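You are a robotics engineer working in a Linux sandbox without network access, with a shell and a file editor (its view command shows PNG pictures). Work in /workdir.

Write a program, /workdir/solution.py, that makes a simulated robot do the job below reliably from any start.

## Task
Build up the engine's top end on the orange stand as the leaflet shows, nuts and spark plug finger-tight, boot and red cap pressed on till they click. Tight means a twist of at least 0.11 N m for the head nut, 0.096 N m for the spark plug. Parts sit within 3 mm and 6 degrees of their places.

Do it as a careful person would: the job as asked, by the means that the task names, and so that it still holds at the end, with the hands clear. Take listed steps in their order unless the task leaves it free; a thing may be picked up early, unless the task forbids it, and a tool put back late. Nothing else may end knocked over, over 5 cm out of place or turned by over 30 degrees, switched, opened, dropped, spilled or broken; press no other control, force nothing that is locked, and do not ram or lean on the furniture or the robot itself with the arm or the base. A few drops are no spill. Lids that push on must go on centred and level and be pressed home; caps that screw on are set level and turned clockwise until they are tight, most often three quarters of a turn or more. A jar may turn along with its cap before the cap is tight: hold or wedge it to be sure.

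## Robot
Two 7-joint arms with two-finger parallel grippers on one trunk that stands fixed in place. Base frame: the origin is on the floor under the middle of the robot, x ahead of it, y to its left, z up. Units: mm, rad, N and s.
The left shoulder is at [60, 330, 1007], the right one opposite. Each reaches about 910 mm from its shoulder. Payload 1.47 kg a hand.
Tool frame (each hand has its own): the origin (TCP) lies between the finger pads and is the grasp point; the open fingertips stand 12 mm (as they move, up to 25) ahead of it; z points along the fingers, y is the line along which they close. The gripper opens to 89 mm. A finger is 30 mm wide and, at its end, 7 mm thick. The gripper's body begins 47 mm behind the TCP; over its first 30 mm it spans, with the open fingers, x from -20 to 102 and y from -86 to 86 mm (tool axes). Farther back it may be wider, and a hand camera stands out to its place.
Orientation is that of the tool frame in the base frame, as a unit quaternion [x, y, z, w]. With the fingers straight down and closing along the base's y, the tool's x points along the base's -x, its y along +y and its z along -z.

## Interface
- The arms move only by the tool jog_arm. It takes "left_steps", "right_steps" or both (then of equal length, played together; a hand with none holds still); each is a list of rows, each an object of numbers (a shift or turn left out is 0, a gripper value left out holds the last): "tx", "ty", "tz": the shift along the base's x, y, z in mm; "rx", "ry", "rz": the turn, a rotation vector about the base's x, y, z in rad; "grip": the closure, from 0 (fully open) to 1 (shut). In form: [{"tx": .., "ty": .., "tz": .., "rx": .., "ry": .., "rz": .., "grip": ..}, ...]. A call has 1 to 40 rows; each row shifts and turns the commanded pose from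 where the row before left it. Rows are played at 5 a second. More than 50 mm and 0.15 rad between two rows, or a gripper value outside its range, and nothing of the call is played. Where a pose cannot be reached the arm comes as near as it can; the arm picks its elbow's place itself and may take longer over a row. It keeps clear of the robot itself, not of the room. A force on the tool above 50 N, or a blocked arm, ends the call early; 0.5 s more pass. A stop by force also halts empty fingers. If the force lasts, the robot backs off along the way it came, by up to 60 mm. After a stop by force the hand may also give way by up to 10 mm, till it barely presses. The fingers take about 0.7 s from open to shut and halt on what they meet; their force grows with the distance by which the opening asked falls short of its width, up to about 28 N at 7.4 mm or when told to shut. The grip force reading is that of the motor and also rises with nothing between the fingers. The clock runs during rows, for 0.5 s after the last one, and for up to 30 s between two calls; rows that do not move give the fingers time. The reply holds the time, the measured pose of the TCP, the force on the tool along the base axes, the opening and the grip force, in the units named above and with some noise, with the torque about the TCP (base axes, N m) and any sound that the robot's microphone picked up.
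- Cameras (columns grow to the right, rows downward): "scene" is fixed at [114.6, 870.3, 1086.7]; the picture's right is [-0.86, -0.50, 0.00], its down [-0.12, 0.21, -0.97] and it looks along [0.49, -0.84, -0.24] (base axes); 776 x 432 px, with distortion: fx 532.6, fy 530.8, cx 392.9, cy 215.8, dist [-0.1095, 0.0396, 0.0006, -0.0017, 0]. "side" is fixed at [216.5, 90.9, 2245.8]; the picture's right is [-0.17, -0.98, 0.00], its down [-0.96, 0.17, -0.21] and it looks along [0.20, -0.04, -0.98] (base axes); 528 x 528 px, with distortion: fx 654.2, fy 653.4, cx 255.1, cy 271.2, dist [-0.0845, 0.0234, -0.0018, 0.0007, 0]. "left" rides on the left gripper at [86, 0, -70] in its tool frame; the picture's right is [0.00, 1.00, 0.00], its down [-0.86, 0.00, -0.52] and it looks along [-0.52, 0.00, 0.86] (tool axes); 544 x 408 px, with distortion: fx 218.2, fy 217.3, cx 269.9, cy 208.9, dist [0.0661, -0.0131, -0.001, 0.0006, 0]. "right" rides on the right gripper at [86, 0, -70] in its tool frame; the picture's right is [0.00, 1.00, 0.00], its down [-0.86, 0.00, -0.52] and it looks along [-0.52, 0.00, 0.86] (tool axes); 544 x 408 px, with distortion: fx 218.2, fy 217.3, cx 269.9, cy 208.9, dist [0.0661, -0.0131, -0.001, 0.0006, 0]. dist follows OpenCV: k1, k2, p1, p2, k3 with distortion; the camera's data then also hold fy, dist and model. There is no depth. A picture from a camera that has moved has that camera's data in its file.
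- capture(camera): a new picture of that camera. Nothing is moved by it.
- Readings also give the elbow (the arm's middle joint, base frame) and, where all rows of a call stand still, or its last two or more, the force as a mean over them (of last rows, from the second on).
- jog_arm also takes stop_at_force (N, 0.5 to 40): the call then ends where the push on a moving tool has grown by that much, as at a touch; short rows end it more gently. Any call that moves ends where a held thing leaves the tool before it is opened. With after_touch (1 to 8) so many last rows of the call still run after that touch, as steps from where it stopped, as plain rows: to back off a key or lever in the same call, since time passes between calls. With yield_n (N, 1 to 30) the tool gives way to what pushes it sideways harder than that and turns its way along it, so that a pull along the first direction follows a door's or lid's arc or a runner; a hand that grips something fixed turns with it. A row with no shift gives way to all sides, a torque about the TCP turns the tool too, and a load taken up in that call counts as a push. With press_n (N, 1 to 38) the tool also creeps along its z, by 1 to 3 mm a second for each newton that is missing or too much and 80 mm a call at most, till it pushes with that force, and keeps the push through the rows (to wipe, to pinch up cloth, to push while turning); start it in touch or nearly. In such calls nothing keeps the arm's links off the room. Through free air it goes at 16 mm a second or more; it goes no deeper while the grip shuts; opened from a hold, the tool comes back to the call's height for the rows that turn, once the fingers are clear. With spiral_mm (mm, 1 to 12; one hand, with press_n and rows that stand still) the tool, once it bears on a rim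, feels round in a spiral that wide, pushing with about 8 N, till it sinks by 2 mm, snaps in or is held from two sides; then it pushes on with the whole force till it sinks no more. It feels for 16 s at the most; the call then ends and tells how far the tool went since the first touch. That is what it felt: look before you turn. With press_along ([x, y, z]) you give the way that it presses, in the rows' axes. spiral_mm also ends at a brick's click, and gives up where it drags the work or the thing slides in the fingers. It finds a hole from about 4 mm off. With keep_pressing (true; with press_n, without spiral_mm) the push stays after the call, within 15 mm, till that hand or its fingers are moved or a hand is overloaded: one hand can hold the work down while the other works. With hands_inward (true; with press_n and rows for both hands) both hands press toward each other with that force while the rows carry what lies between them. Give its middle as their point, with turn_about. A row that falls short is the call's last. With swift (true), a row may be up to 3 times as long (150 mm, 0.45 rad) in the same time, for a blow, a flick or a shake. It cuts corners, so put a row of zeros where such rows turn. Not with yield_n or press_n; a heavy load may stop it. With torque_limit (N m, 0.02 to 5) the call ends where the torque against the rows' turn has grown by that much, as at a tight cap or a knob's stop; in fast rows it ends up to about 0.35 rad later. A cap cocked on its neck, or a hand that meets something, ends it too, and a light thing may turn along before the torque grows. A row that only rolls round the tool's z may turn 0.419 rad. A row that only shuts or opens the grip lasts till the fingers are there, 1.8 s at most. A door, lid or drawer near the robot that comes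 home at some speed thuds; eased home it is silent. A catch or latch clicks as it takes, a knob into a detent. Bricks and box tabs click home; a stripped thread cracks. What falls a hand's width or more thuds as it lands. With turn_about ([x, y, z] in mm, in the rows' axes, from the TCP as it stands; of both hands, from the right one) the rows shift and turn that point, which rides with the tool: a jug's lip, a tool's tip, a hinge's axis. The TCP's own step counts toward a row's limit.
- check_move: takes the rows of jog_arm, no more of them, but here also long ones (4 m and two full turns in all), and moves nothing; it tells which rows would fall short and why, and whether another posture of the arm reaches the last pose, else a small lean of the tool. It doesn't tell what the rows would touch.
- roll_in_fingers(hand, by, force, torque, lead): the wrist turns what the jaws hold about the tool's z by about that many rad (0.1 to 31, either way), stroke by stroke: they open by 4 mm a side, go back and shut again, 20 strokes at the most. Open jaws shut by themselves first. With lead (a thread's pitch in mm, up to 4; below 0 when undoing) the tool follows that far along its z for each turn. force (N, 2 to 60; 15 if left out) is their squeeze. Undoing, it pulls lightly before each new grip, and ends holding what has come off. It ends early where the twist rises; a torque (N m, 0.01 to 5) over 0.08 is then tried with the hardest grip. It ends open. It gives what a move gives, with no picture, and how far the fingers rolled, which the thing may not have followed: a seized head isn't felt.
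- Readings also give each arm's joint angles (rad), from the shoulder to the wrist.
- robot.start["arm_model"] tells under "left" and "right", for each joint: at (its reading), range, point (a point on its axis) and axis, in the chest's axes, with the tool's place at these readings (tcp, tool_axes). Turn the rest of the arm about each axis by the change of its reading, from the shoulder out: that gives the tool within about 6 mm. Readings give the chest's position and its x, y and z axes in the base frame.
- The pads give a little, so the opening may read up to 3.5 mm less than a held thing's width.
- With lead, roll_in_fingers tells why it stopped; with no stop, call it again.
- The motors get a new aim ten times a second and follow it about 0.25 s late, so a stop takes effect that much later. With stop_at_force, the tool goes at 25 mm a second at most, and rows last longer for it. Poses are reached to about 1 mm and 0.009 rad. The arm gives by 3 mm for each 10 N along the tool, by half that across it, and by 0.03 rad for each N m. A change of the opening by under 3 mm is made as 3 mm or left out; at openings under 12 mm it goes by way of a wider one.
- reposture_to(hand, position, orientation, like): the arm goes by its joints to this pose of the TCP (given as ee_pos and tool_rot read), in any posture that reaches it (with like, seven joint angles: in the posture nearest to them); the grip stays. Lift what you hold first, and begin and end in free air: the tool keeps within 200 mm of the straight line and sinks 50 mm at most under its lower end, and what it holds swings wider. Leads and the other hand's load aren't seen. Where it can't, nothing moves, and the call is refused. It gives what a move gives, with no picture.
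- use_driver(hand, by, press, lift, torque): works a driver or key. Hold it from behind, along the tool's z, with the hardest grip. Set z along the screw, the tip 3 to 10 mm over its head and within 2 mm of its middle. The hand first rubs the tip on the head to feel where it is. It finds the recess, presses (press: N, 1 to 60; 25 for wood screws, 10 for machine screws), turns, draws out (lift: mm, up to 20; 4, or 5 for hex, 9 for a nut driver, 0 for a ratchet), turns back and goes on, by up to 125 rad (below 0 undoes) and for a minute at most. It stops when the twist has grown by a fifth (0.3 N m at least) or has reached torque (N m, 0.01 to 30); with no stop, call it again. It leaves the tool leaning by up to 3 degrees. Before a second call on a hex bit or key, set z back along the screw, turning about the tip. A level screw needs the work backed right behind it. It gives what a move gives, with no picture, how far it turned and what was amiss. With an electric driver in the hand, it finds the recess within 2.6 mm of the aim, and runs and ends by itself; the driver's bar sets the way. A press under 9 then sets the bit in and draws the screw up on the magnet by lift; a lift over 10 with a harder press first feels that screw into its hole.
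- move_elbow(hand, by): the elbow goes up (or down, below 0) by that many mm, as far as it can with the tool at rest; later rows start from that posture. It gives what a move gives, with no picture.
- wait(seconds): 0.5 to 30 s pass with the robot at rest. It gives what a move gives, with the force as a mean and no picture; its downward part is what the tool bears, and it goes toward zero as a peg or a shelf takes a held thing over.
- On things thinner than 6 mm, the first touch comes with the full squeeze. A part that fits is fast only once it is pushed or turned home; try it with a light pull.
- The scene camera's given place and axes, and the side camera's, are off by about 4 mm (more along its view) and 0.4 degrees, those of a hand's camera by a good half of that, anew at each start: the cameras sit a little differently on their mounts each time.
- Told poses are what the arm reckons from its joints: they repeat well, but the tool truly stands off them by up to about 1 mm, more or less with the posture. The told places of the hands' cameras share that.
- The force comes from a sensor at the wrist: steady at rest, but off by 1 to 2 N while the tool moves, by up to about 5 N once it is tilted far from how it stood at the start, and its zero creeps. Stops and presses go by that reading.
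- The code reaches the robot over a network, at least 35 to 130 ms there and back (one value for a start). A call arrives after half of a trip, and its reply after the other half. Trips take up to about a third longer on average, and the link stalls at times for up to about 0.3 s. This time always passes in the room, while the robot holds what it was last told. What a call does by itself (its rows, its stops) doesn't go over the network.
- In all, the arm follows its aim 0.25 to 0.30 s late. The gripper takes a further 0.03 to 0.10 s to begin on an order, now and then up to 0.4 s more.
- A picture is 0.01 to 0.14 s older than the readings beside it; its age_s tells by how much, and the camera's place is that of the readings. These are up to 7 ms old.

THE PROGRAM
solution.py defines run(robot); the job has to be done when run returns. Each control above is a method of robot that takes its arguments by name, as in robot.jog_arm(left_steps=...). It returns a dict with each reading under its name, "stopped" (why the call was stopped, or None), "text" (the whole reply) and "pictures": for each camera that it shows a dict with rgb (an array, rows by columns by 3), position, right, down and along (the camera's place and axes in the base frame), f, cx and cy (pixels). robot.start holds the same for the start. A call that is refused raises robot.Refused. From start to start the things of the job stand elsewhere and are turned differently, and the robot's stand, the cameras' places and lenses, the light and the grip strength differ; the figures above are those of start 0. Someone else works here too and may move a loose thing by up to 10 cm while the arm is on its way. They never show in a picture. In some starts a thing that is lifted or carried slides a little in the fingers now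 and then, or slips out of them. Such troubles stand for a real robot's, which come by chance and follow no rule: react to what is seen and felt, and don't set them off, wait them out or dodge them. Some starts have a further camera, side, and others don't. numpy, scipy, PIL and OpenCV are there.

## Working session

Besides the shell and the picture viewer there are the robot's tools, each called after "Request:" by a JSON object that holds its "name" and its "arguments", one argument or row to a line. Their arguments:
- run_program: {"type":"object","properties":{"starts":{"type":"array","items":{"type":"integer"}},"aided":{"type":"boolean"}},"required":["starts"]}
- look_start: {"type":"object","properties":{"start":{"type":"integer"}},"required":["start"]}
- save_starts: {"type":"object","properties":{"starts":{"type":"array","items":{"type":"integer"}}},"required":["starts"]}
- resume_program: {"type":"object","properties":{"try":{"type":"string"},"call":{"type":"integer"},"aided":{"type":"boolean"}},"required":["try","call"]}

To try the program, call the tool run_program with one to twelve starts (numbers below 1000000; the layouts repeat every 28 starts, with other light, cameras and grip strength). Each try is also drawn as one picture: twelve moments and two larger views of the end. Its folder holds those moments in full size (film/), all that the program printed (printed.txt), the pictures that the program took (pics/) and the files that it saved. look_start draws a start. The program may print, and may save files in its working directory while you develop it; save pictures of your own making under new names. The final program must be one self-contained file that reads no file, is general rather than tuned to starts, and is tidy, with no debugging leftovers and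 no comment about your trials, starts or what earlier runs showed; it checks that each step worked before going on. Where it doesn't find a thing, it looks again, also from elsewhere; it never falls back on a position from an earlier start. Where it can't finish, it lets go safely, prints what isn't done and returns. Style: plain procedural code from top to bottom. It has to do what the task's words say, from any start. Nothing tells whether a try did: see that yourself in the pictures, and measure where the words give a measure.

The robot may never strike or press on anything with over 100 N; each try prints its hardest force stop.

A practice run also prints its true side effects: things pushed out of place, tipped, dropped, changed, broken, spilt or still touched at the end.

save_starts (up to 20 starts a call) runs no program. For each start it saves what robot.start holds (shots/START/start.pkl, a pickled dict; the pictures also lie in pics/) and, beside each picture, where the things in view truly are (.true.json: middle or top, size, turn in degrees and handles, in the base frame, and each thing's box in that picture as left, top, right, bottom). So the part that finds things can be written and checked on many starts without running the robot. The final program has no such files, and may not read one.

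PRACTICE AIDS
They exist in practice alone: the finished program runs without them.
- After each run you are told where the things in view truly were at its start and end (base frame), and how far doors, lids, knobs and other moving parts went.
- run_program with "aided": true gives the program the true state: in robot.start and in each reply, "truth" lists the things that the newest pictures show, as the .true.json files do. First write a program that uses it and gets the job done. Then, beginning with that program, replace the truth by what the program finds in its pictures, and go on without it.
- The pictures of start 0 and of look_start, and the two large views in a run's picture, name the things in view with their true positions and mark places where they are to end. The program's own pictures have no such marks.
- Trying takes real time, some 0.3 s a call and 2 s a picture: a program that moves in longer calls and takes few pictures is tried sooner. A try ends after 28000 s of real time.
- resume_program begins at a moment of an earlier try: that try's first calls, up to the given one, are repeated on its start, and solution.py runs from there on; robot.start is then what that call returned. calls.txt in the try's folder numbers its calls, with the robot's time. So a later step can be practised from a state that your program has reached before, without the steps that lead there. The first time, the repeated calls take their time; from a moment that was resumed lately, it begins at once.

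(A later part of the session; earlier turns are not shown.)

```bash
cd /workdir; ls; ls src dev tmp | head -100; wc -l src/*; cat build.py
```

```text
build.py
dev
pics
runs
shots
solution.py
src
start0
tmp
dev:
hooks.py
survey.py
x0.py
x1.py

src:
a_geometry.py
b_vision.py
c_models.py
d_find.py
e_space.py
f_plan.py
g_motion.py
h_look.py
i_steps.py

tmp:
a.png
b.png
ba.py
c1.py
c2.py
c3.py
cal.pkl
crop.py
f1.py
f2.py
f3.py
f4.py
geo.py
h.txt
lib.py
m1.py
m2.py
m3.py
mont.py
o1.txt
o2.txt
p1.py
p2.py
sc.png
side0.png
side12.png
side24.png
t1.py
t2.py
t3.py
t4.py
t5.py
tab.py
truth.py
v1.py
v2.py
w0.pkl
w1.pkl
w10.pkl
w11.pkl
w2.pkl
w3.pkl
w4.pkl
w5.pkl
w6.pkl
w7.pkl
w8.pkl
w9.pkl
  111 src/a_geometry.py
  217 src/b_vision.py
  152 src/c_models.py
  227 src/d_find.py
  122 src/e_space.py
  272 src/f_plan.py
  143 src/g_motion.py
  176 src/h_look.py
  324 src/i_steps.py
 1744 total
import sys,glob
s=''.join(open(f).read() for f in sorted(glob.glob('/workdir/src/[a-z]_*.py')))
if len(sys.argv)>1: s+=open('/workdir/dev/hooks.py').read()+''.join(open('/workdir/dev/%s.py'%m).read() for m in sys.argv[1:] if m!='log')
compile(s,'solution.py','exec');open('/workdir/solution.py','w').write(s);print(len(s.split('\n')),'lines')
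```

```bash
cd /workdir; cat src/a_geometry.py src/b_vision.py
```

```text
"""Builds the engine's top end on its stand, in the leaflet's order.

Every thing is a small model of convex solids with a pose (a 4 x 4 matrix). The
hand cameras find the poses by laying the models' edges onto the pictures. A
height map of all that was found tells which grasps and ways are free.
Units: mm, N and s; angles in degrees unless they come from or go to the robot.
"""
import functools
import itertools

import cv2
import numpy as np
from scipy.ndimage import maximum_filter1d
from scipy.spatial import ConvexHull
from scipy.spatial.transform import Rotation, Slerp

HANDS = ("left", "right")
UP = np.array([0.0, 0.0, 1.0])
LEVEL = np.array([1.0, 1.0, 0.0])
DOWN = np.diag([1.0, -1.0, -1.0])  # the tool with its fingers down and its camera toward +x
OPEN = 89.0


class Failed(Exception):
    """A step can't be finished."""


class Missed(Exception):
    """One try at a step went wrong; it can be tried again."""


# ---------------------------------------------------------------- geometry

def unit(vector):
    return vector / (np.linalg.norm(vector, axis=-1, keepdims=True) + 1e-12)


def turn(axis, degrees):
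    return Rotation.from_euler(axis, degrees, degrees=True).as_matrix()


def frame(place=(0, 0, 0), rotation=np.eye(3)):
    pose = np.eye(4)
    pose[:3, :3], pose[:3, 3] = rotation, place
    return pose


def shifted(pose, by):
    return frame(pose[:3, 3] + by, pose[:3, :3])


def apart(rotations, other):
    """The angles between rotations."""
    return np.degrees(np.arccos(np.clip(((rotations * other).sum((-1, -2)) - 1) / 2, -1, 1)))


def carry(pose, points):
    """Takes points from the pose's own axes to those in which the pose is given."""
    return np.asarray(points, float) @ pose[:3, :3].T + pose[:3, 3]


def bearing(vector):
    return np.degrees(np.arctan2(vector[..., 1], vector[..., 0]))


def wrapped(degrees):
    return (degrees + 180) % 360 - 180


def heading(degrees):
    return np.array([np.cos(np.radians(degrees)), np.sin(np.radians(degrees)), 0.0])


def circle(radius, z, x=0.0, y=0.0, sides=24):
    angle = np.arange(sides) * 2 * np.pi / sides
    return np.c_[x + radius * np.cos(angle), y + radius * np.sin(angle), np.full(sides, z)]


def oblong(x0, x1, y0, y1, z, corner=0.0):
    """A level rectangle with rounded corners, anticlockwise."""
    centres = [(x1 - corner, y1 - corner), (x0 + corner, y1 - corner),
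               (x0 + corner, y0 + corner), (x1 - corner, y0 + corner)]
    steps = (0, 30, 60, 90) if corner else (0,)
    return np.array([np.r_[centre, z] + corner * heading(90 * i + step)
                     for i, centre in enumerate(centres) for step in steps])


def solid(*outlines):
    """The convex body round the given outlines: its corners and its bounding planes."""
    corners = np.vstack(outlines)
    return {"corners": corners, "planes": np.unique(ConvexHull(corners).equations.round(3), axis=0)}


def post(radius, z0, z1, x=0.0, y=0.0, sides=24):
    return solid(circle(radius, z0, x, y, sides), circle(radius, z1, x, y, sides))


def block(x0, x1, y0, y1, z0, z1, corner=0.0):
    return solid(oblong(x0, x1, y0, y1, z0, corner), oblong(x0, x1, y0, y1, z1, corner))


def rim(points, shade, depth=0.0, hole=False):
    """A level edge to look for. The shade lies inside it, or round it if it is a hole's."""
    points = points[::-1] if hole else points
    return {"from": points, "to": np.roll(points, -1, axis=0), "shade": shade, "depth": depth}


def outline(body, shade):
    """The silhouette of a solid, as an edge to look for."""
    return {"body": body, "shade": shade}

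# ---------------------------------------------------------------- pictures

WOOD, BENCH = np.array([0.16, 0.25]), np.array([-0.23, -0.14])  # log(R/G), log(G/B) against grey


def ramp(values, low, high):
    return np.clip((values - low) / (high - low), 0, 1)


def log_colours(rgb):
    """Log brightness, log(R/G) and log(G/B) of each pixel."""
    logs = np.log(cv2.GaussianBlur(rgb.astype(np.float32), (0, 0), 0.6) + 8)
    return np.dstack([logs.mean(2), logs[..., 0] - logs[..., 1], logs[..., 1] - logs[..., 2]])


def colour_cast(rgb):
    """A camera's brightness and cast, from the bench top in one of its pictures."""
    colours = log_colours(rgb)[:240].reshape(-1, 3)
    bench = colours[colours[:, 1] + colours[:, 2] < np.percentile(colours[:, 1] + colours[:, 2], 5) + 0.12]
    return np.median(bench, axis=0) - np.r_[-0.18, BENCH]


def shades(rgb, cast):
    """Maps from 0 to 1 of how much each pixel looks like each kind of surface."""
    light, red, yellow = np.moveaxis(log_colours(rgb) - cast, 2, 0)
    off_wood = np.hypot(red - WOOD[0], yellow - WOOD[1])
    off_bench = np.hypot(red - BENCH[0], yellow - BENCH[1])
    maps = {
        "warm": ramp(red, 0.2, 0.5),
        "red": np.minimum(ramp(red - yellow, 0.3, 0.6), ramp(-yellow, -0.3, -0.15)),
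        "copper": np.minimum(ramp(red, 0.22, 0.42), ramp(yellow, 0.15, 0.3)),
        "green": np.minimum(ramp(-red, 0, 0.5), ramp(yellow, -0.05, 0.25)),
        "brass": np.minimum(ramp(yellow, 0.3, 0.62), ramp(yellow - red, 0.15, 0.4)),
        "grey": 1 - ramp(np.abs(red + yellow), 0.05, 0.35),
        "black": 1 - ramp(np.exp(light), 0.25, 0.7),
        "hole": 1 - ramp(np.exp(light), 0.2, 0.42),
        "lit": ramp(np.exp(light), 0.2, 0.42),
        "light": ramp(np.exp(light), 0.2, 1.2),
        "wood": 1 - ramp(off_wood, 0.08, 0.2),
        "bench": 1 - ramp(off_bench, 0.08, 0.2),
        "any": cv2.GaussianBlur(rgb.astype(np.float32), (0, 0), 0.6) / np.exp(cast[0]) * 1.5,
    }
    maps["bright grey"] = np.minimum(maps["grey"], 1 - maps["black"])
    maps["white"] = np.minimum(maps["grey"], ramp(light, -0.3, 0.1))
    return {name: values.astype(np.float32) for name, values in maps.items()}


def told_eye(picture):
    axes = np.array([picture["right"], picture["down"], picture["along"]], float).T
    return frame(picture["position"], Rotation.from_matrix(axes).as_matrix())


def make_view(picture, eye, cast, own=()):
    """A picture with its camera's pose and the robot's own parts that stand in it."""
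    return {"eye": eye, "focal": np.array([picture["f"], picture["fy"]]),
            "centre": np.array([picture["cx"], picture["cy"]]), "dist": picture["dist"],
            "size": picture["rgb"].shape[1::-1], "shades": shades(picture["rgb"], cast), "own": list(own)}


def pixels(view, points):
    local = (points - view["eye"][:3, 3]) @ view["eye"][:3, :3]
    x, y = np.moveaxis(local[..., :2] / np.maximum(local[..., 2:], 1), -1, 0)
    k1, k2, p1, p2, k3 = view["dist"]
    r2 = np.minimum(x * x + y * y, 3)
    gain = 1 + r2 * (k1 + r2 * (k2 + r2 * k3))
    bent = np.stack([x * gain + 2 * p1 * x * y + p2 * (r2 + 2 * x * x),
                     y * gain + 2 * p2 * x * y + p1 * (r2 + 2 * y * y)], axis=-1)
    return bent * view["focal"] + view["centre"]


def in_picture(view, spots, margin=3):
    width, height = view["size"]
    return ((spots > margin) & (spots < [width - margin, height - 30 - margin])).all(-1)


def sample(image, spots):
    spots = np.clip(spots, -9, 4000).astype(np.float32)
    return cv2.remap(image, spots[..., 0], spots[..., 1], cv2.INTER_LINEAR, borderMode=cv2.BORDER_REPLICATE)


def hidden(view, points, things):
    """Which points lie behind a solid of these things, as the camera sees them."""
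    eye = view["eye"][:3, 3]
    rays = points - eye
    rays = rays - 3 * unit(rays)
    behind = np.zeros(len(points), bool)
    for thing in things:
        pose = thing["pose"]
        start, ways = (eye - pose[:3, 3]) @ pose[:3, :3], rays @ pose[:3, :3]
        for body in thing["model"]["solids"]:
            gaps = body["planes"][:, :3] @ start + body["planes"][:, 3]
            rates = ways @ body["planes"][:, :3].T + 1e-9
            reach = -gaps / rates
            enters = np.where(rates < 0, reach, 0).max(1)
            behind |= np.maximum(enters, 0) < np.where(rates > 0, reach, 1).min(1, initial=1)
    return behind


def edge_points(view, model, pose, others):
    """Points on the model's edges that the view shows, with their direction and shade."""
    eye = carry(np.linalg.inv(pose), view["eye"][:3, 3])
    points, ways, names = [], [], []
    for edge in model["edges"]:
        if "body" in edge:
            corners = edge["body"]["corners"]
            spots = pixels(view, carry(pose, corners)).astype(np.float32)
            start = corners[cv2.convexHull(spots, clockwise=True, returnPoints=False).ravel()]
            end = np.roll(start, -1, axis=0)
        else:
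            start, end = edge["from"], edge["to"]
            wall_shows = (np.cross(end - start, UP) * (eye - start)).sum(1) > 0
            drop = np.outer(wall_shows, UP) * edge["depth"]
            start, end = start - drop, end - drop
        lengths = np.linalg.norm(pixels(view, carry(pose, end)) - pixels(view, carry(pose, start)), axis=1)
        lengths = np.minimum(lengths, 600) + 1e-6
        count = int(np.clip(lengths.sum() / 2.5, 8, 70))
        along = (np.arange(count) + 0.5) / count * lengths.sum()
        index = np.searchsorted(np.cumsum(lengths), along)
        share = 1 - (np.cumsum(lengths)[index] - along) / lengths[index]
        points.append(start[index] + share[:, None] * (end - start)[index])
        ways.append(unit(end - start)[index])
        names += [edge["shade"]] * count
    points, ways, names = np.vstack(points), np.vstack(ways), np.array(names)
    placed = carry(pose, points)
    shown = in_picture(view, pixels(view, placed))
    blockers = [{"model": model, "pose": pose}] + view["own"] + list(others)
    shown[shown] = ~hidden(view, placed[shown], blockers)
    return points[shown], ways[shown], names[shown], len(points)


def edge_offsets(view, spots, normals, names, span):
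    """How far outward from each spot the picture's edge lies (px), and how clear it is."""
    steps = np.arange(-span - 1.5, span + 1.6, 0.5)
    lines = spots[:, None] + steps[:, None] * normals[:, None]
    falls = np.zeros((len(spots), len(steps) - 4))
    colours = sample(view["shades"]["any"], lines)
    contrast = np.abs(colours[:, :-4] - colours[:, 4:]).max(2)
    for name in set(names):
        chosen = names == name
        falls[chosen] = contrast[chosen] * (1.0 if name == "any" else 0.5 if name in ("warm", "brass") else 0.0)
        if name != "any":
            values = sample(view["shades"][name], lines[chosen])
            falls[chosen] += values[:, :-4] - values[:, 4:]
    steps, rows = steps[2:-2], np.arange(len(spots))
    best = 1 + (falls * np.exp(-0.5 * (steps / span) ** 2))[:, 1:-1].argmax(1)
    before, at, after = (falls[rows, best + i] for i in (-1, 0, 1))
    between = np.clip((before - after) / np.minimum(2 * (before - 2 * at + after), -1e-6), -1, 1)
    return steps[best] + 0.5 * between, ramp(at, 0.03, 0.25)


def likeness(model, pose, views, others, shifts=np.zeros((1, 3))):
    """How well the model's marked surfaces have their shades, from 0 to 1, for each shift of its pose."""
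    values = [np.full((len(shifts), 3), 0.7 if model["marks"] else 1.0)]
    for mark, view in itertools.product(model["marks"], views):
        points, normals = carry(pose, mark["points"]), mark["normals"] @ pose[:3, :3].T
        shown = (normals * unit(view["eye"][:3, 3] - points)).sum(1) > 0.25
        shown &= in_picture(view, pixels(view, points)) & (normals[:, 2] > 0.7 if mark["upper"] else True)
        points = points[shown]
        points = points[~hidden(view, points, [{"model": model, "pose": pose}] + view["own"] + list(others))]
        if len(points):
            values.append(sample(view["shades"][mark["shade"]], pixels(view, points + shifts[:, None])))
    return np.hstack(values).mean(1)


def fit(model, guess, views, spread, others=(), spans=(6, 4, 3, 2, 2)):
    """Moves a model from the guessed pose onto its edges in the views.

    spread says how far off the guess may be: mm along and degrees about the base's axes.
    Returns the pose, the share of its edges that was found, and the share that was in sight.
    """
    firmness = 1 / np.r_[spread[:3], np.radians(spread[3:]), 0.4] ** 2
    middle = carry(guess, model["middle"])
    change, pose, score, in_sight = np.zeros(7), guess, 0.0, 0.0
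    for round_, span in enumerate(spans):
        if round_ % 2 == 0:
            edges = [edge_points(view, model, pose, others) for view in views]
            in_sight = max(len(points) / total for points, _, _, total in edges)
        matrix, pull, found = np.diag(firmness), -firmness * change, []
        for view, (points, ways, names, _) in zip(views, edges):
            if len(points) < 6:
                continue
            placed = carry(pose, points)
            spots = pixels(view, placed)
            slopes = np.stack([pixels(view, placed + axis) - spots for axis in np.eye(3)], axis=-1)
            tangents = unit(np.einsum("nij,nj->ni", slopes, ways @ pose[:3, :3].T))
            normals = np.c_[-tangents[:, 1], tangents[:, 0]]
            offsets, clear = edge_offsets(view, spots, normals, names, span)
            offsets -= change[6]
            shift = np.einsum("ni,nij->nj", normals, slopes)
            rows = np.c_[shift, np.cross(placed - middle - change[:3], shift), np.ones(len(spots))]
            weights = clear / (1 + (offsets / (0.35 * span)) ** 2) ** 2 * 4 / span
            matrix += rows.T @ (rows * weights[:, None])
            pull += rows.T @ (offsets * weights)
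            found.append(clear * np.exp(-0.5 * (offsets / 0.8) ** 2))
        if not found:
            return guess, 0.0, 0.0
        change += np.linalg.solve(matrix, pull)
        rotation = Rotation.from_rotvec(change[3:6]).as_matrix() @ guess[:3, :3]
        pose = frame(middle + change[:3] - rotation @ model["middle"], rotation)
        score = float(np.concatenate(found).mean())
    return pose, score * (0.3 + 0.7 * likeness(model, pose, views, others)[0]), in_sight


def true_mount(pictures, told, opening):
    """Where a hand camera truly sits in its tool's frame, from the open fingers in its pictures."""
    lines = np.array([[(14.9, -53.0, -8), (14.9, -53.0, -24)], [(14.9, -52.1, 9), (14.9, -52.1, -2)],
                      [(14.9, -48, 10.7), (14.9, -50.5, 10.7)], [(-10, -44.4, 10.6), (10, -44.4, 10.6)],
                      [(-14.4, -44.4, -21), (-14.4, -44.4, 7)]]) + [0, 44.4 - opening / 2, 0]
    lines = np.vstack([lines, lines[:, ::-1] * [1, -1, 1]])
    fingers = {"solids": [], "marks": [], "middle": told[:3, 3],
               "edges": [{"from": line[:1], "to": line[1:], "shade": "finger", "depth": 0} for line in lines]}
    blurred = np.mean([picture["rgb"] for picture in pictures], axis=0)
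    view = make_view(dict(pictures[0], rgb=blurred), told, np.array([5.0, 0, 0]))
    view["shades"]["finger"] = -view["shades"]["any"].mean(2)
    pose, score, _ = fit(fingers, np.eye(4), [view], [3, 3, 3, 0.06, 0.06, 0.1], spans=(14, 10, 6, 3, 2, 2))
    return np.linalg.inv(pose) @ told if score > 0.5 else told
```

```bash
cd /workdir; cat src/c_models.py src/d_find.py
```

```text
# ---------------------------------------------------------------- models
# A part's own frame: the origin is the middle of its underside as it is fitted, z is up.

STUDS = [(32, -32), (-32, 32), (32, 32), (-32, -32)]  # the first two take the dowels
BOARD = 9.0         # heights over the bench
PLATE = 12.0
DECK = 76.0
STUD_TOP = 167.0
NECK_TOP = 75.0
NECK = (0, -73)
GASKET = 1.4        # thicknesses
BARREL = 60.0
HEAD_PLATE = 14.0
HEAD = 25.5


def model(solids, edges=(), marks=()):
    corners = np.vstack([body["corners"] for body in solids])
    middle = np.array([0, 0, (corners[:, 2].min() + corners[:, 2].max()) / 2])
    return {"solids": solids, "edges": list(edges), "marks": list(marks), "middle": middle, "corners": corners}


def face_mark(points, shade, side=1):
    """Points of a level face that show a shade to a camera which sees that face."""
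    return {"points": points, "normals": np.tile(UP * side, (len(points), 1)), "shade": shade, "upper": False}


def side_mark(radius, heights, shade):
    """Points round a shiny cylinder; only those on its upper side show the shade."""
    points = np.vstack([circle(radius, z, sides=12) for z in heights])
    return {"points": points, "normals": unit(points * [1, 1, 0]), "shade": shade, "upper": True}


def sideways(radius, x0, x1, z):
    """A cylinder along x."""
    return solid(*[circle(radius, x, sides=16)[:, [2, 0, 1]] + [0, 0, z] for x in (x0, x1)])


def engine_model():
    studs = [solid(circle(3.8, DECK, x, y, 12), circle(3.8, STUD_TOP - 4.5, x, y, 12), circle(3, STUD_TOP, x, y, 12))
             for x, y in STUDS]
    solids = [block(-75, 75, -92, 62, 0, PLATE), block(-43, 43, -43, 43, PLATE, DECK, 8), post(23.5, DECK, 117),
              block(-24, 24, -92, -42, PLATE, 63), post(13, 63, NECK_TOP, *NECK),
              sideways(30, -54, 54, 42), sideways(6, -68, 68, 42)] + studs
    edges = [rim(oblong(-74.5, 74.5, -91.5, 61.5, PLATE), "warm", PLATE), rim(oblong(-43, 43, -43, 43, DECK, 8), "any")]
    edges += [outline(stud, "any") for stud in studs]
    return model(solids, edges)


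def gasket_model(shade):
    holes = [circle(26.5, GASKET)] + [circle(6.5, GASKET, x, y) for x, y in STUDS]
    return model([block(-43, 43, -43, 43, 0, GASKET, 10)],
                 [rim(oblong(-43, 43, -43, 43, GASKET, 10), shade, GASKET)]
                 + [rim(hole, shade, GASKET, hole=True) for hole in holes])


def barrel_model():
    port = sideways(13, 40, 58, 30)
    port_top = np.array([[x, y, 30 + np.sqrt(169 - y * y)] for x in (52, 54, 56) for y in (-8, -4, 0, 4, 8)])
    holes = [circle(23.75, BARREL)] + [circle(radius, BARREL, *stud)
                                       for radius, stud in zip((6.2, 6.2, 4.5, 4.5), STUDS)]
    edges = [rim(oblong(-43.2, 43.2, -43.2, 43.2, BARREL, 10), "light")]
    return model([block(-43, 43, -43, 43, 0, BARREL, 10), block(-46, 46, -46, 46, 8, 53, 12), port],
                 edges + [rim(hole, "light", hole=True) for hole in holes], [face_mark(port_top, "grey")])


def head_model():
    plate = block(-47.7, 47.7, -47.7, 47.7, 0, HEAD_PLATE, 15)
    fins = [(x, 46.5, HEAD) for x in (-19, -9.5, 0, 9.5, 19)] + [(x, 17, HEAD - 2) for x in (-38, -28.3, 28.3, 38)]
    solids = [plate, post(13, HEAD_PLATE, HEAD)] + [block(x - 1.2, x + 1.2, -y, y, HEAD_PLATE, z) for x, y, z in fins]
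    holes = [circle(5.2, HEAD)] + [circle(4.5, HEAD_PLATE, x, y) for x, y in STUDS]
    edges = [outline(plate, "any")] + [rim(hole, "light", hole=True) for hole in holes]
    edges += [rim(oblong(x - 1.2, x + 1.2, -y, y, z), "light") for x, y, z in fins if abs(x) > 15]
    return model(solids, edges, [face_mark(circle(9, HEAD), "grey")])


def round_model(profile, shade, marks=()):
    """A convex turned part, from the radius, height and number of sides at each step of its profile."""
    body = solid(*[circle(radius, z, sides=sides) for radius, z, sides in profile])
    return model([body], [outline(body, shade)], marks)


def dowel_model():
    body = post(5.8, 0, 16)
    marks = [side_mark(5.8, (4, 8, 12), "bright grey")]
    for z, side in ((0, -1), (16, 1)):
        marks += [face_mark(circle(5.3, z, sides=12), "bright grey", side),
                  face_mark(circle(1.5, z, sides=12), "black", side)]
    return model([body], [outline(body, "any"), rim(circle(4, 16), "light", hole=True), rim(circle(4, 0), "light")],
                 marks)


def washer_model():
    return model([post(8.5, 0, 2)], [rim(circle(8.5, 2), "warm", 2), rim(circle(4.5, 2), "warm", hole=True)])


def plug_model():
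    steel = [post(4.7, 0, 12.5), post(6.7, 12.5, 17.5), post(9.2, 17.5, 28, sides=6)]
    top = [post(5.3, 28, 51), post(2.2, 51, 60)]
    return model(steel + top, [outline(body, "any") for body in steel] + [outline(body, "grey") for body in top],
                 [side_mark(5.3, (33, 40, 47), "white"), side_mark(4.7, (3, 8), "grey")])


def board_model(side, holders):
    """A parts board with two rails toward one side and its white holders (x, y, radius, height)."""
    rails = [block(x - 3, x + 3, 76 * side - 39, 76 * side + 39, BOARD, BOARD + 8) for x in (41, 109)]
    posts = [post(radius, BOARD, BOARD + height, x, y, 12) for x, y, radius, height in holders]
    tops = np.array([[x, y, BOARD + height] for x, y, radius, height in holders if radius < 4])
    return model([block(-150, 150, -150, 150, 0, BOARD)] + rails + posts,
                 [rim(oblong(-150, 150, -150, 150, BOARD), "wood", BOARD)] + [outline(body, "grey") for body in posts],
                 [face_mark(tops, "white")])


BOARDS = [board_model(1, [(-45, y, 3.3, 5) for y in (80, 20, -40, -100)] + [(-108, -90, 9.5, 13)]),
          board_model(-1, [(x, y, radius, height) for y in (100, 40, -20, -80)
                           for x, radius, height in ((-100, 3.3, 5), (-35, 6.5, 8), (-35, 3.3, 12))])]

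MODELS = {
    "engine": engine_model(),
    "barrel": barrel_model(),
    "head": head_model(),
    "base gasket": gasket_model("green"),
    "head gasket": gasket_model("warm"),
    "cap": round_model([(15.5, 0, 24), (15.5, 15.5, 24)], "warm"),
    "boot": round_model([(9.75, 0, 24), (9.75, 37, 24), (5.5, 44, 24)], "black"),
    "nut": round_model([(7.5, 0, 6), (7.5, 23, 6), (5, 26, 12), (2.5, 27.5, 12)], "brass",
                       [face_mark(circle(1.5, 0, sides=12), "hole", -1), face_mark(circle(2, 27.5, sides=12), "lit")]),
    "plug": plug_model(),
    "washer": washer_model(),
    "dowel": dowel_model(),
}


def fingertip(opening):
    """How far ahead of the TCP the fingertips stand."""
    return 12 + 55 * (np.sqrt(1 - ((opening / 2 - 8.98) / 55) ** 2) - 0.7644)


def finger_solids(opening, closed=None):
    """Both fingers at an opening, or the room they sweep as they close from there."""
    closed = closed or opening
    inner, half, tip = closed / 2, opening / 2, fingertip(closed)
    solids = [block(-15, 15, inner, half + 7.2, tip - 40, tip),
              block(-15, 15, inner, half + 13, tip - 40, tip - 9),
              solid(oblong(-15, 15, half, half + 20, tip - 38), oblong(-15, 15, 15, half + 40, tip - 60),
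                    oblong(-15, 15, 15, half + 40, tip - 78))]
    return solids + [solid(body["corners"] * [1, -1, 1]) for body in solids]


HAND_SOLIDS = [block(-20, 20, -50, 50, -83, -47), block(-30, 30, -50, 50, -140, -86), post(46, -300, -135, sides=12),
               block(-56, -28, -25, 25, -127, -86), block(66, 106, -20, 20, -92, -50),
               solid(oblong(70, 95, -8, 8, -80), oblong(25, 45, -8, 8, -130))]
# ---------------------------------------------------------------- finding things

# kind: how many, the shade of its patch in a picture, that patch's height, and its least and greatest length
WANTED = {
    "barrel": (1, "bright grey", 69, 65, 125),
    "head": (1, "grey", 28, 75, 135),
    "base gasket": (1, "green", 16, 60, 115),
    "head gasket": (1, "copper", 14, 60, 115),
    "cap": (1, "red", 16, 22, 55),
    "boot": (1, "black", 16, 18, 70),
    "nut": (4, "brass", 12, 12, 65),
    "plug": (1, "grey", 15, 15, 80),
    "washer": (4, "copper", 18, 10, 26),
    "dowel": (4, "grey", 18, 7, 32),
}
SHIFTS = np.array(list(itertools.product(range(-9, 10), range(-9, 10), [0])), float)
LEAST_SCORE = 0.25
LYING_RADIUS = {"boot": 9.75, "nut": 6.5, "plug": 8.0, "dowel": 6.0}


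def thing(kind, pose, shape=None, score=1.0):
    return {"kind": kind, "pose": pose, "model": shape or MODELS[kind], "score": score}


def middle_of(item):
    return carry(item["pose"], item["model"]["middle"])


def footprint(view, items, grow=0):
    """The pixels that these things cover."""
    mask = np.zeros(view["size"][::-1], np.uint8)
    for item in items:
        for body in item["model"]["solids"]:
            corners = carry(item["pose"], body["corners"])
            if ((corners - view["eye"][:3, 3]) @ view["eye"][:3, 2]).min() > 5:
                spots = np.clip(pixels(view, corners), -2000, 2000)
                cv2.fillConvexPoly(mask, cv2.convexHull(np.round(spots).astype(np.int32)), 1)
    return cv2.dilate(mask, np.ones((2 * grow + 1, 2 * grow + 1), np.uint8)) > 0


def on_level(view, spots, z):
    """Where the rays through these pixels meet a level plane."""
    lens = np.array([[view["focal"][0], 0, view["centre"][0]], [0, view["focal"][1], view["centre"][1]], [0, 0, 1]])
    flat = cv2.undistortPoints(spots.reshape(-1, 1, 2).astype(float), lens, np.array(view["dist"], float))[:, 0]
    rays = np.c_[flat, np.ones(len(flat))] @ view["eye"][:3, :3].T
    eye = view["eye"][:3, 3]
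    return eye + rays * ((z - eye[2]) / np.minimum(rays[:, 2], -0.05))[:, None]


def patches(view, shade, z, known, closing=1):
    """The patches of a shade that no known thing explains: middle, length, width and direction on a level."""
    mask = view["shades"][shade] > 0.5
    mask &= ~footprint(view, view["own"] + known, 1)
    mask[-30:] = False
    mask = cv2.morphologyEx(mask.astype(np.uint8), cv2.MORPH_CLOSE, np.ones((closing, closing), np.uint8))
    mask = cv2.morphologyEx(mask, cv2.MORPH_OPEN, np.ones((3, 3), np.uint8))
    found = []
    for contour in cv2.findContours(mask, cv2.RETR_EXTERNAL, cv2.CHAIN_APPROX_NONE)[0]:
        (x, y), (length, width), angle = cv2.minAreaRect(on_level(view, contour, z)[:, :2].astype(np.float32))
        if width > length:
            length, width, angle = width, length, angle + 90
        place = np.array([x, y, z])
        found.append({"place": place, "length": length, "width": width, "angle": angle,
                      "range": np.linalg.norm(place - view["eye"][:3, 3]), "view": view})
    return found


def ground(world, place):
    """The height of the board or the bench under a place."""
    on_board = any((np.abs(carry(np.linalg.inv(board["pose"]), place)[:2]) < 150).all() for board in world["boards"])
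    return world["bench"] + BOARD * on_board


def standing(place, z, angle=0.0):
    return frame([place[0], place[1], z], turn("z", angle))


def lying(kind, place, z, angle, pitch=0.0):
    rotation = turn("z", angle) @ turn("y", 90 - pitch) @ turn("z", 30)
    return frame(np.r_[place[:2], z + LYING_RADIUS[kind]] - rotation @ MODELS[kind]["middle"], rotation)


def guesses(world, kind, patch):
    """The poses that a patch could stand for, each with how far off it may be."""
    place, angle = patch["place"], patch["angle"]
    floor = ground(world, place)
    by_an_edge = any(ground(world, place + 20 * heading(way)) != floor for way in range(0, 360, 45))
    upright, loose = [8, 8, 1.5, 0.5, 0.5, 1], [8, 8, 3, 12, 12, 15]
    if kind in ("barrel", "head"):
        return [(standing(place, floor, angle + turned), [10, 10, 3, 5, 5, 10])
                for turned in range(0, 360 if kind == "barrel" else 180, 90)]
    if kind.endswith("gasket"):
        return [(standing(place, place[2], angle), [10, 10, 6, 8, 8, 10])]
    if kind == "washer":
        return [(standing(place, floor + lift), [6, 6, 1.5, 3, 3, 1]) for lift in (8, 0)]
    floors = [world["bench"], world["bench"] + BOARD] if by_an_edge else [floor]
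    result = [(standing(place, z), upright) for z in floors]
    if kind == "cap":
        return result + [(standing(place, world["bench"] + 5), loose)]
    if kind == "dowel":
        return result + [(lying(kind, place, floor, angle + turned), loose)
                         for turned in (0, 45, 90, 135) if patch["width"] > 7]
    spare = abs(patch["length"] - 2 * MODELS[kind]["middle"][2]) / 2
    rests = [(z, 0) for z in floors] + [(world["bench"] + 5, pitch) for pitch in (-25, 25) if by_an_edge]
    for along, (z, pitch), turned in itertools.product((0,) if spare < 6 else (-spare, 0, spare), rests, (0, 180)):
        result.append((lying(kind, place + along * heading(angle), z, angle + turned, pitch), loose))
    return result


def views_of(views, place, most=4):
    """The nearest views that have this place in their picture."""
    place = np.asarray(place, float)[None]
    seeing = [view for view in views
              if in_picture(view, pixels(view, place))[0] and not hidden(view, place, view["own"])[0]]
    return sorted(seeing, key=lambda view: np.linalg.norm(view["eye"][:3, 3] - place))[:most]


def neighbours(items, place, within=170):
    return [item for item in items if np.linalg.norm((middle_of(item) - place)[:2]) < within]


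def detect(world, kind, views, known, count):
    """Up to so many things of a kind in the views, the surest first."""
    _, shade, height, shortest, longest = WANTED[kind]
    masked = known + (holders(world) if kind in ("dowel", "plug") else [])
    seeds = [patch for view in views
             for patch in patches(view, shade, world["bench"] + height, masked, 5 if shortest > 50 else 1)
             if shortest < patch["length"] < longest and patch["range"] < 430]
    found, tried = [], []
    for patch in sorted(seeds, key=lambda patch: patch["range"]):
        place = patch["place"]
        if sum(np.linalg.norm(place - other) < 10 for other in tried) >= 2:
            continue
        if any(np.linalg.norm((middle_of(item) - place)[:2]) < 9 and item["score"] > 0.7 for item in found):
            continue
        tried.append(place)
        seeing, near = views_of(views, place, 3) or [patch["view"]], neighbours(known, place)
        for guess, spread in guesses(world, kind, patch):
            spans = (6, 5, 4, 3, 2, 2)
            if kind in ("dowel", "plug"):
                match = likeness(MODELS[kind], guess, seeing, near, SHIFTS) - 0.005 * np.linalg.norm(SHIFTS, axis=1)
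                guess, spans = shifted(guess, SHIFTS[match.argmax()]), spans[3:]
            pose, score, in_sight = fit(MODELS[kind], guess, seeing, spread, near, spans)
            if in_sight > 0.3:
                found.append(thing(kind, pose, score=score))
    kept = []
    for item in sorted(found, key=lambda item: -item["score"]):
        apart = all(np.linalg.norm(middle_of(item) - middle_of(other)) > 11 for other in kept)
        if apart and len(kept) < count and item["score"] > LEAST_SCORE:
            kept.append(item)
    return kept


def top_map(views, shade, z, low, high, known):
    """A shade on a level plane, 1 mm a cell, as most of the views that see each cell have it."""
    grid = np.dstack(np.meshgrid(np.arange(low[0], high[0], 4.0), np.arange(low[1], high[1], 4.0), [z], indexing="ij"))
    size = (4 * grid.shape[1], 4 * grid.shape[0])
    total, weight = np.zeros(size[::-1], np.float32), np.zeros(size[::-1], np.float32)
    for view in views:
        spots = cv2.resize(pixels(view, grid + [1.5, 1.5, 0]).astype(np.float32), size)
        free = ~footprint(view, view["own"] + known, 1)
        seen = in_picture(view, spots) * sample(free.astype(np.float32), spots)
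        total += seen * sample(view["shades"][shade], spots)
        weight += seen
    return total / np.maximum(weight, 0.5), weight > 0.5


def find_engine(views, bench, low, high):
    """The engine's pose and its score, from the orange plate that shows round it."""
    orange = np.max([top_map([view], "warm", bench + PLATE, low, high, [])[0] for view in views], axis=0)[::4, ::4]
    cells = np.dstack(np.meshgrid(*[np.arange(-140, 141, 4.0)] * 2, [0], indexing="ij"))
    matches = []
    for angle in range(0, 360, 5):
        x, y, _ = np.moveaxis(cells @ turn("z", angle), 2, 0)
        on_plate = (np.abs(x) < 75) & (np.abs(y + 15) < 77)
        covered = ((np.abs(x) < 50) & (np.abs(y) < 43)) | ((np.abs(x) < 24) & (y < 0))
        template = np.where(on_plate & ~covered, 1, -1 * ((np.abs(x) < 95) & (np.abs(y + 15) < 97)))
        match = cv2.filter2D(orange, -1, template.astype(np.float32), borderType=cv2.BORDER_CONSTANT)
        matches.append((match.max(), angle, low + 4 * np.array(np.unravel_index(match.argmax(), match.shape))))
    fits = [fit(MODELS["engine"], frame(np.r_[place, bench], turn("z", angle)), views, [10, 10, 3, 0.1, 0.1, 6],
                spans=(10, 8, 6, 4, 3, 2, 2))[:2]
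            for _, angle, place in sorted(matches, key=lambda match: -match[0])[:8]]
    return max(fits, key=lambda result: result[1])


def find_boards(views, engine, low, high):
    """The two parts boards."""
    bench = engine["pose"][2, 3]
    wood, _ = top_map(views, "wood", bench + BOARD, low, high, [engine])
    mask = cv2.morphologyEx((wood > 0.5).astype(np.uint8), cv2.MORPH_OPEN, np.ones((9, 9), np.uint8))
    boards = []
    for contour in cv2.findContours(mask, cv2.RETR_EXTERNAL, cv2.CHAIN_APPROX_NONE)[0]:
        place, sides, angle = cv2.minAreaRect((contour[:, 0, ::-1] + low).astype(np.float32))
        if not 250 < min(sides) <= max(sides) < 360:
            continue
        seeing = views_of(views, np.r_[place, bench], 5) or views
        pose = fit(dict(BOARDS[0], edges=BOARDS[0]["edges"][:1]), standing(place, bench, angle), seeing,
                   [15, 15, 0.3, 0.05, 0.05, 4], [engine], (14, 8, 4, 2))[0]
        ways = [(shape, pose @ frame(rotation=turn("z", turned))) for shape in BOARDS for turned in range(0, 360, 90)]
        shape, pose = max(ways, key=lambda way: likeness(*way, seeing, [engine])[0])
        pose, score, _ = fit(shape, pose, seeing, [2, 2, 0.3, 0.05, 0.05, 1], [engine], (3, 2))
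        boards.append(thing("board", pose, shape, score))
    return sorted(boards, key=lambda board: -board["score"])[:2]


def holders(world):
    """The white pins and sockets on the boards, which could be taken for small parts."""
    return [thing("holders", board["pose"], model(board["model"]["solids"][3:])) for board in world["boards"]]


def find_clutter(world, views, known):
    """Blocks round what else is on the bench: low ones for coloured things, a slope for the leaflet."""
    low, high, bench = world["low"], world["high"], world["bench"]
    clutter = []
    for shade, closing in (("brass", 9), ("white", 31)):
        mask = (top_map(views, shade, bench + 5, low, high, known)[0] > 0.5).astype(np.uint8)
        mask = cv2.morphologyEx(cv2.erode(mask, np.ones((3, 3))), cv2.MORPH_CLOSE, np.ones((closing, closing)))
        for contour in cv2.findContours(mask, cv2.RETR_EXTERNAL, cv2.CHAIN_APPROX_SIMPLE)[0]:
            base = np.c_[contour[:, 0, ::-1] + low, np.full(len(contour), bench)]
            if cv2.contourArea(contour) < 1500:
                continue
            if shade == "brass":
                clutter.append(thing("rag", np.eye(4), model([solid(base, base + 60 * UP)])))
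            elif base[:, 0].min() > world["engine"]["pose"][0, 3] + 90 and np.ptp(base[:, 1]) > 120:
                clutter.append(thing("leaflet", np.eye(4), model([solid(base, base + [60, 0, 270])])))
    return clutter
```

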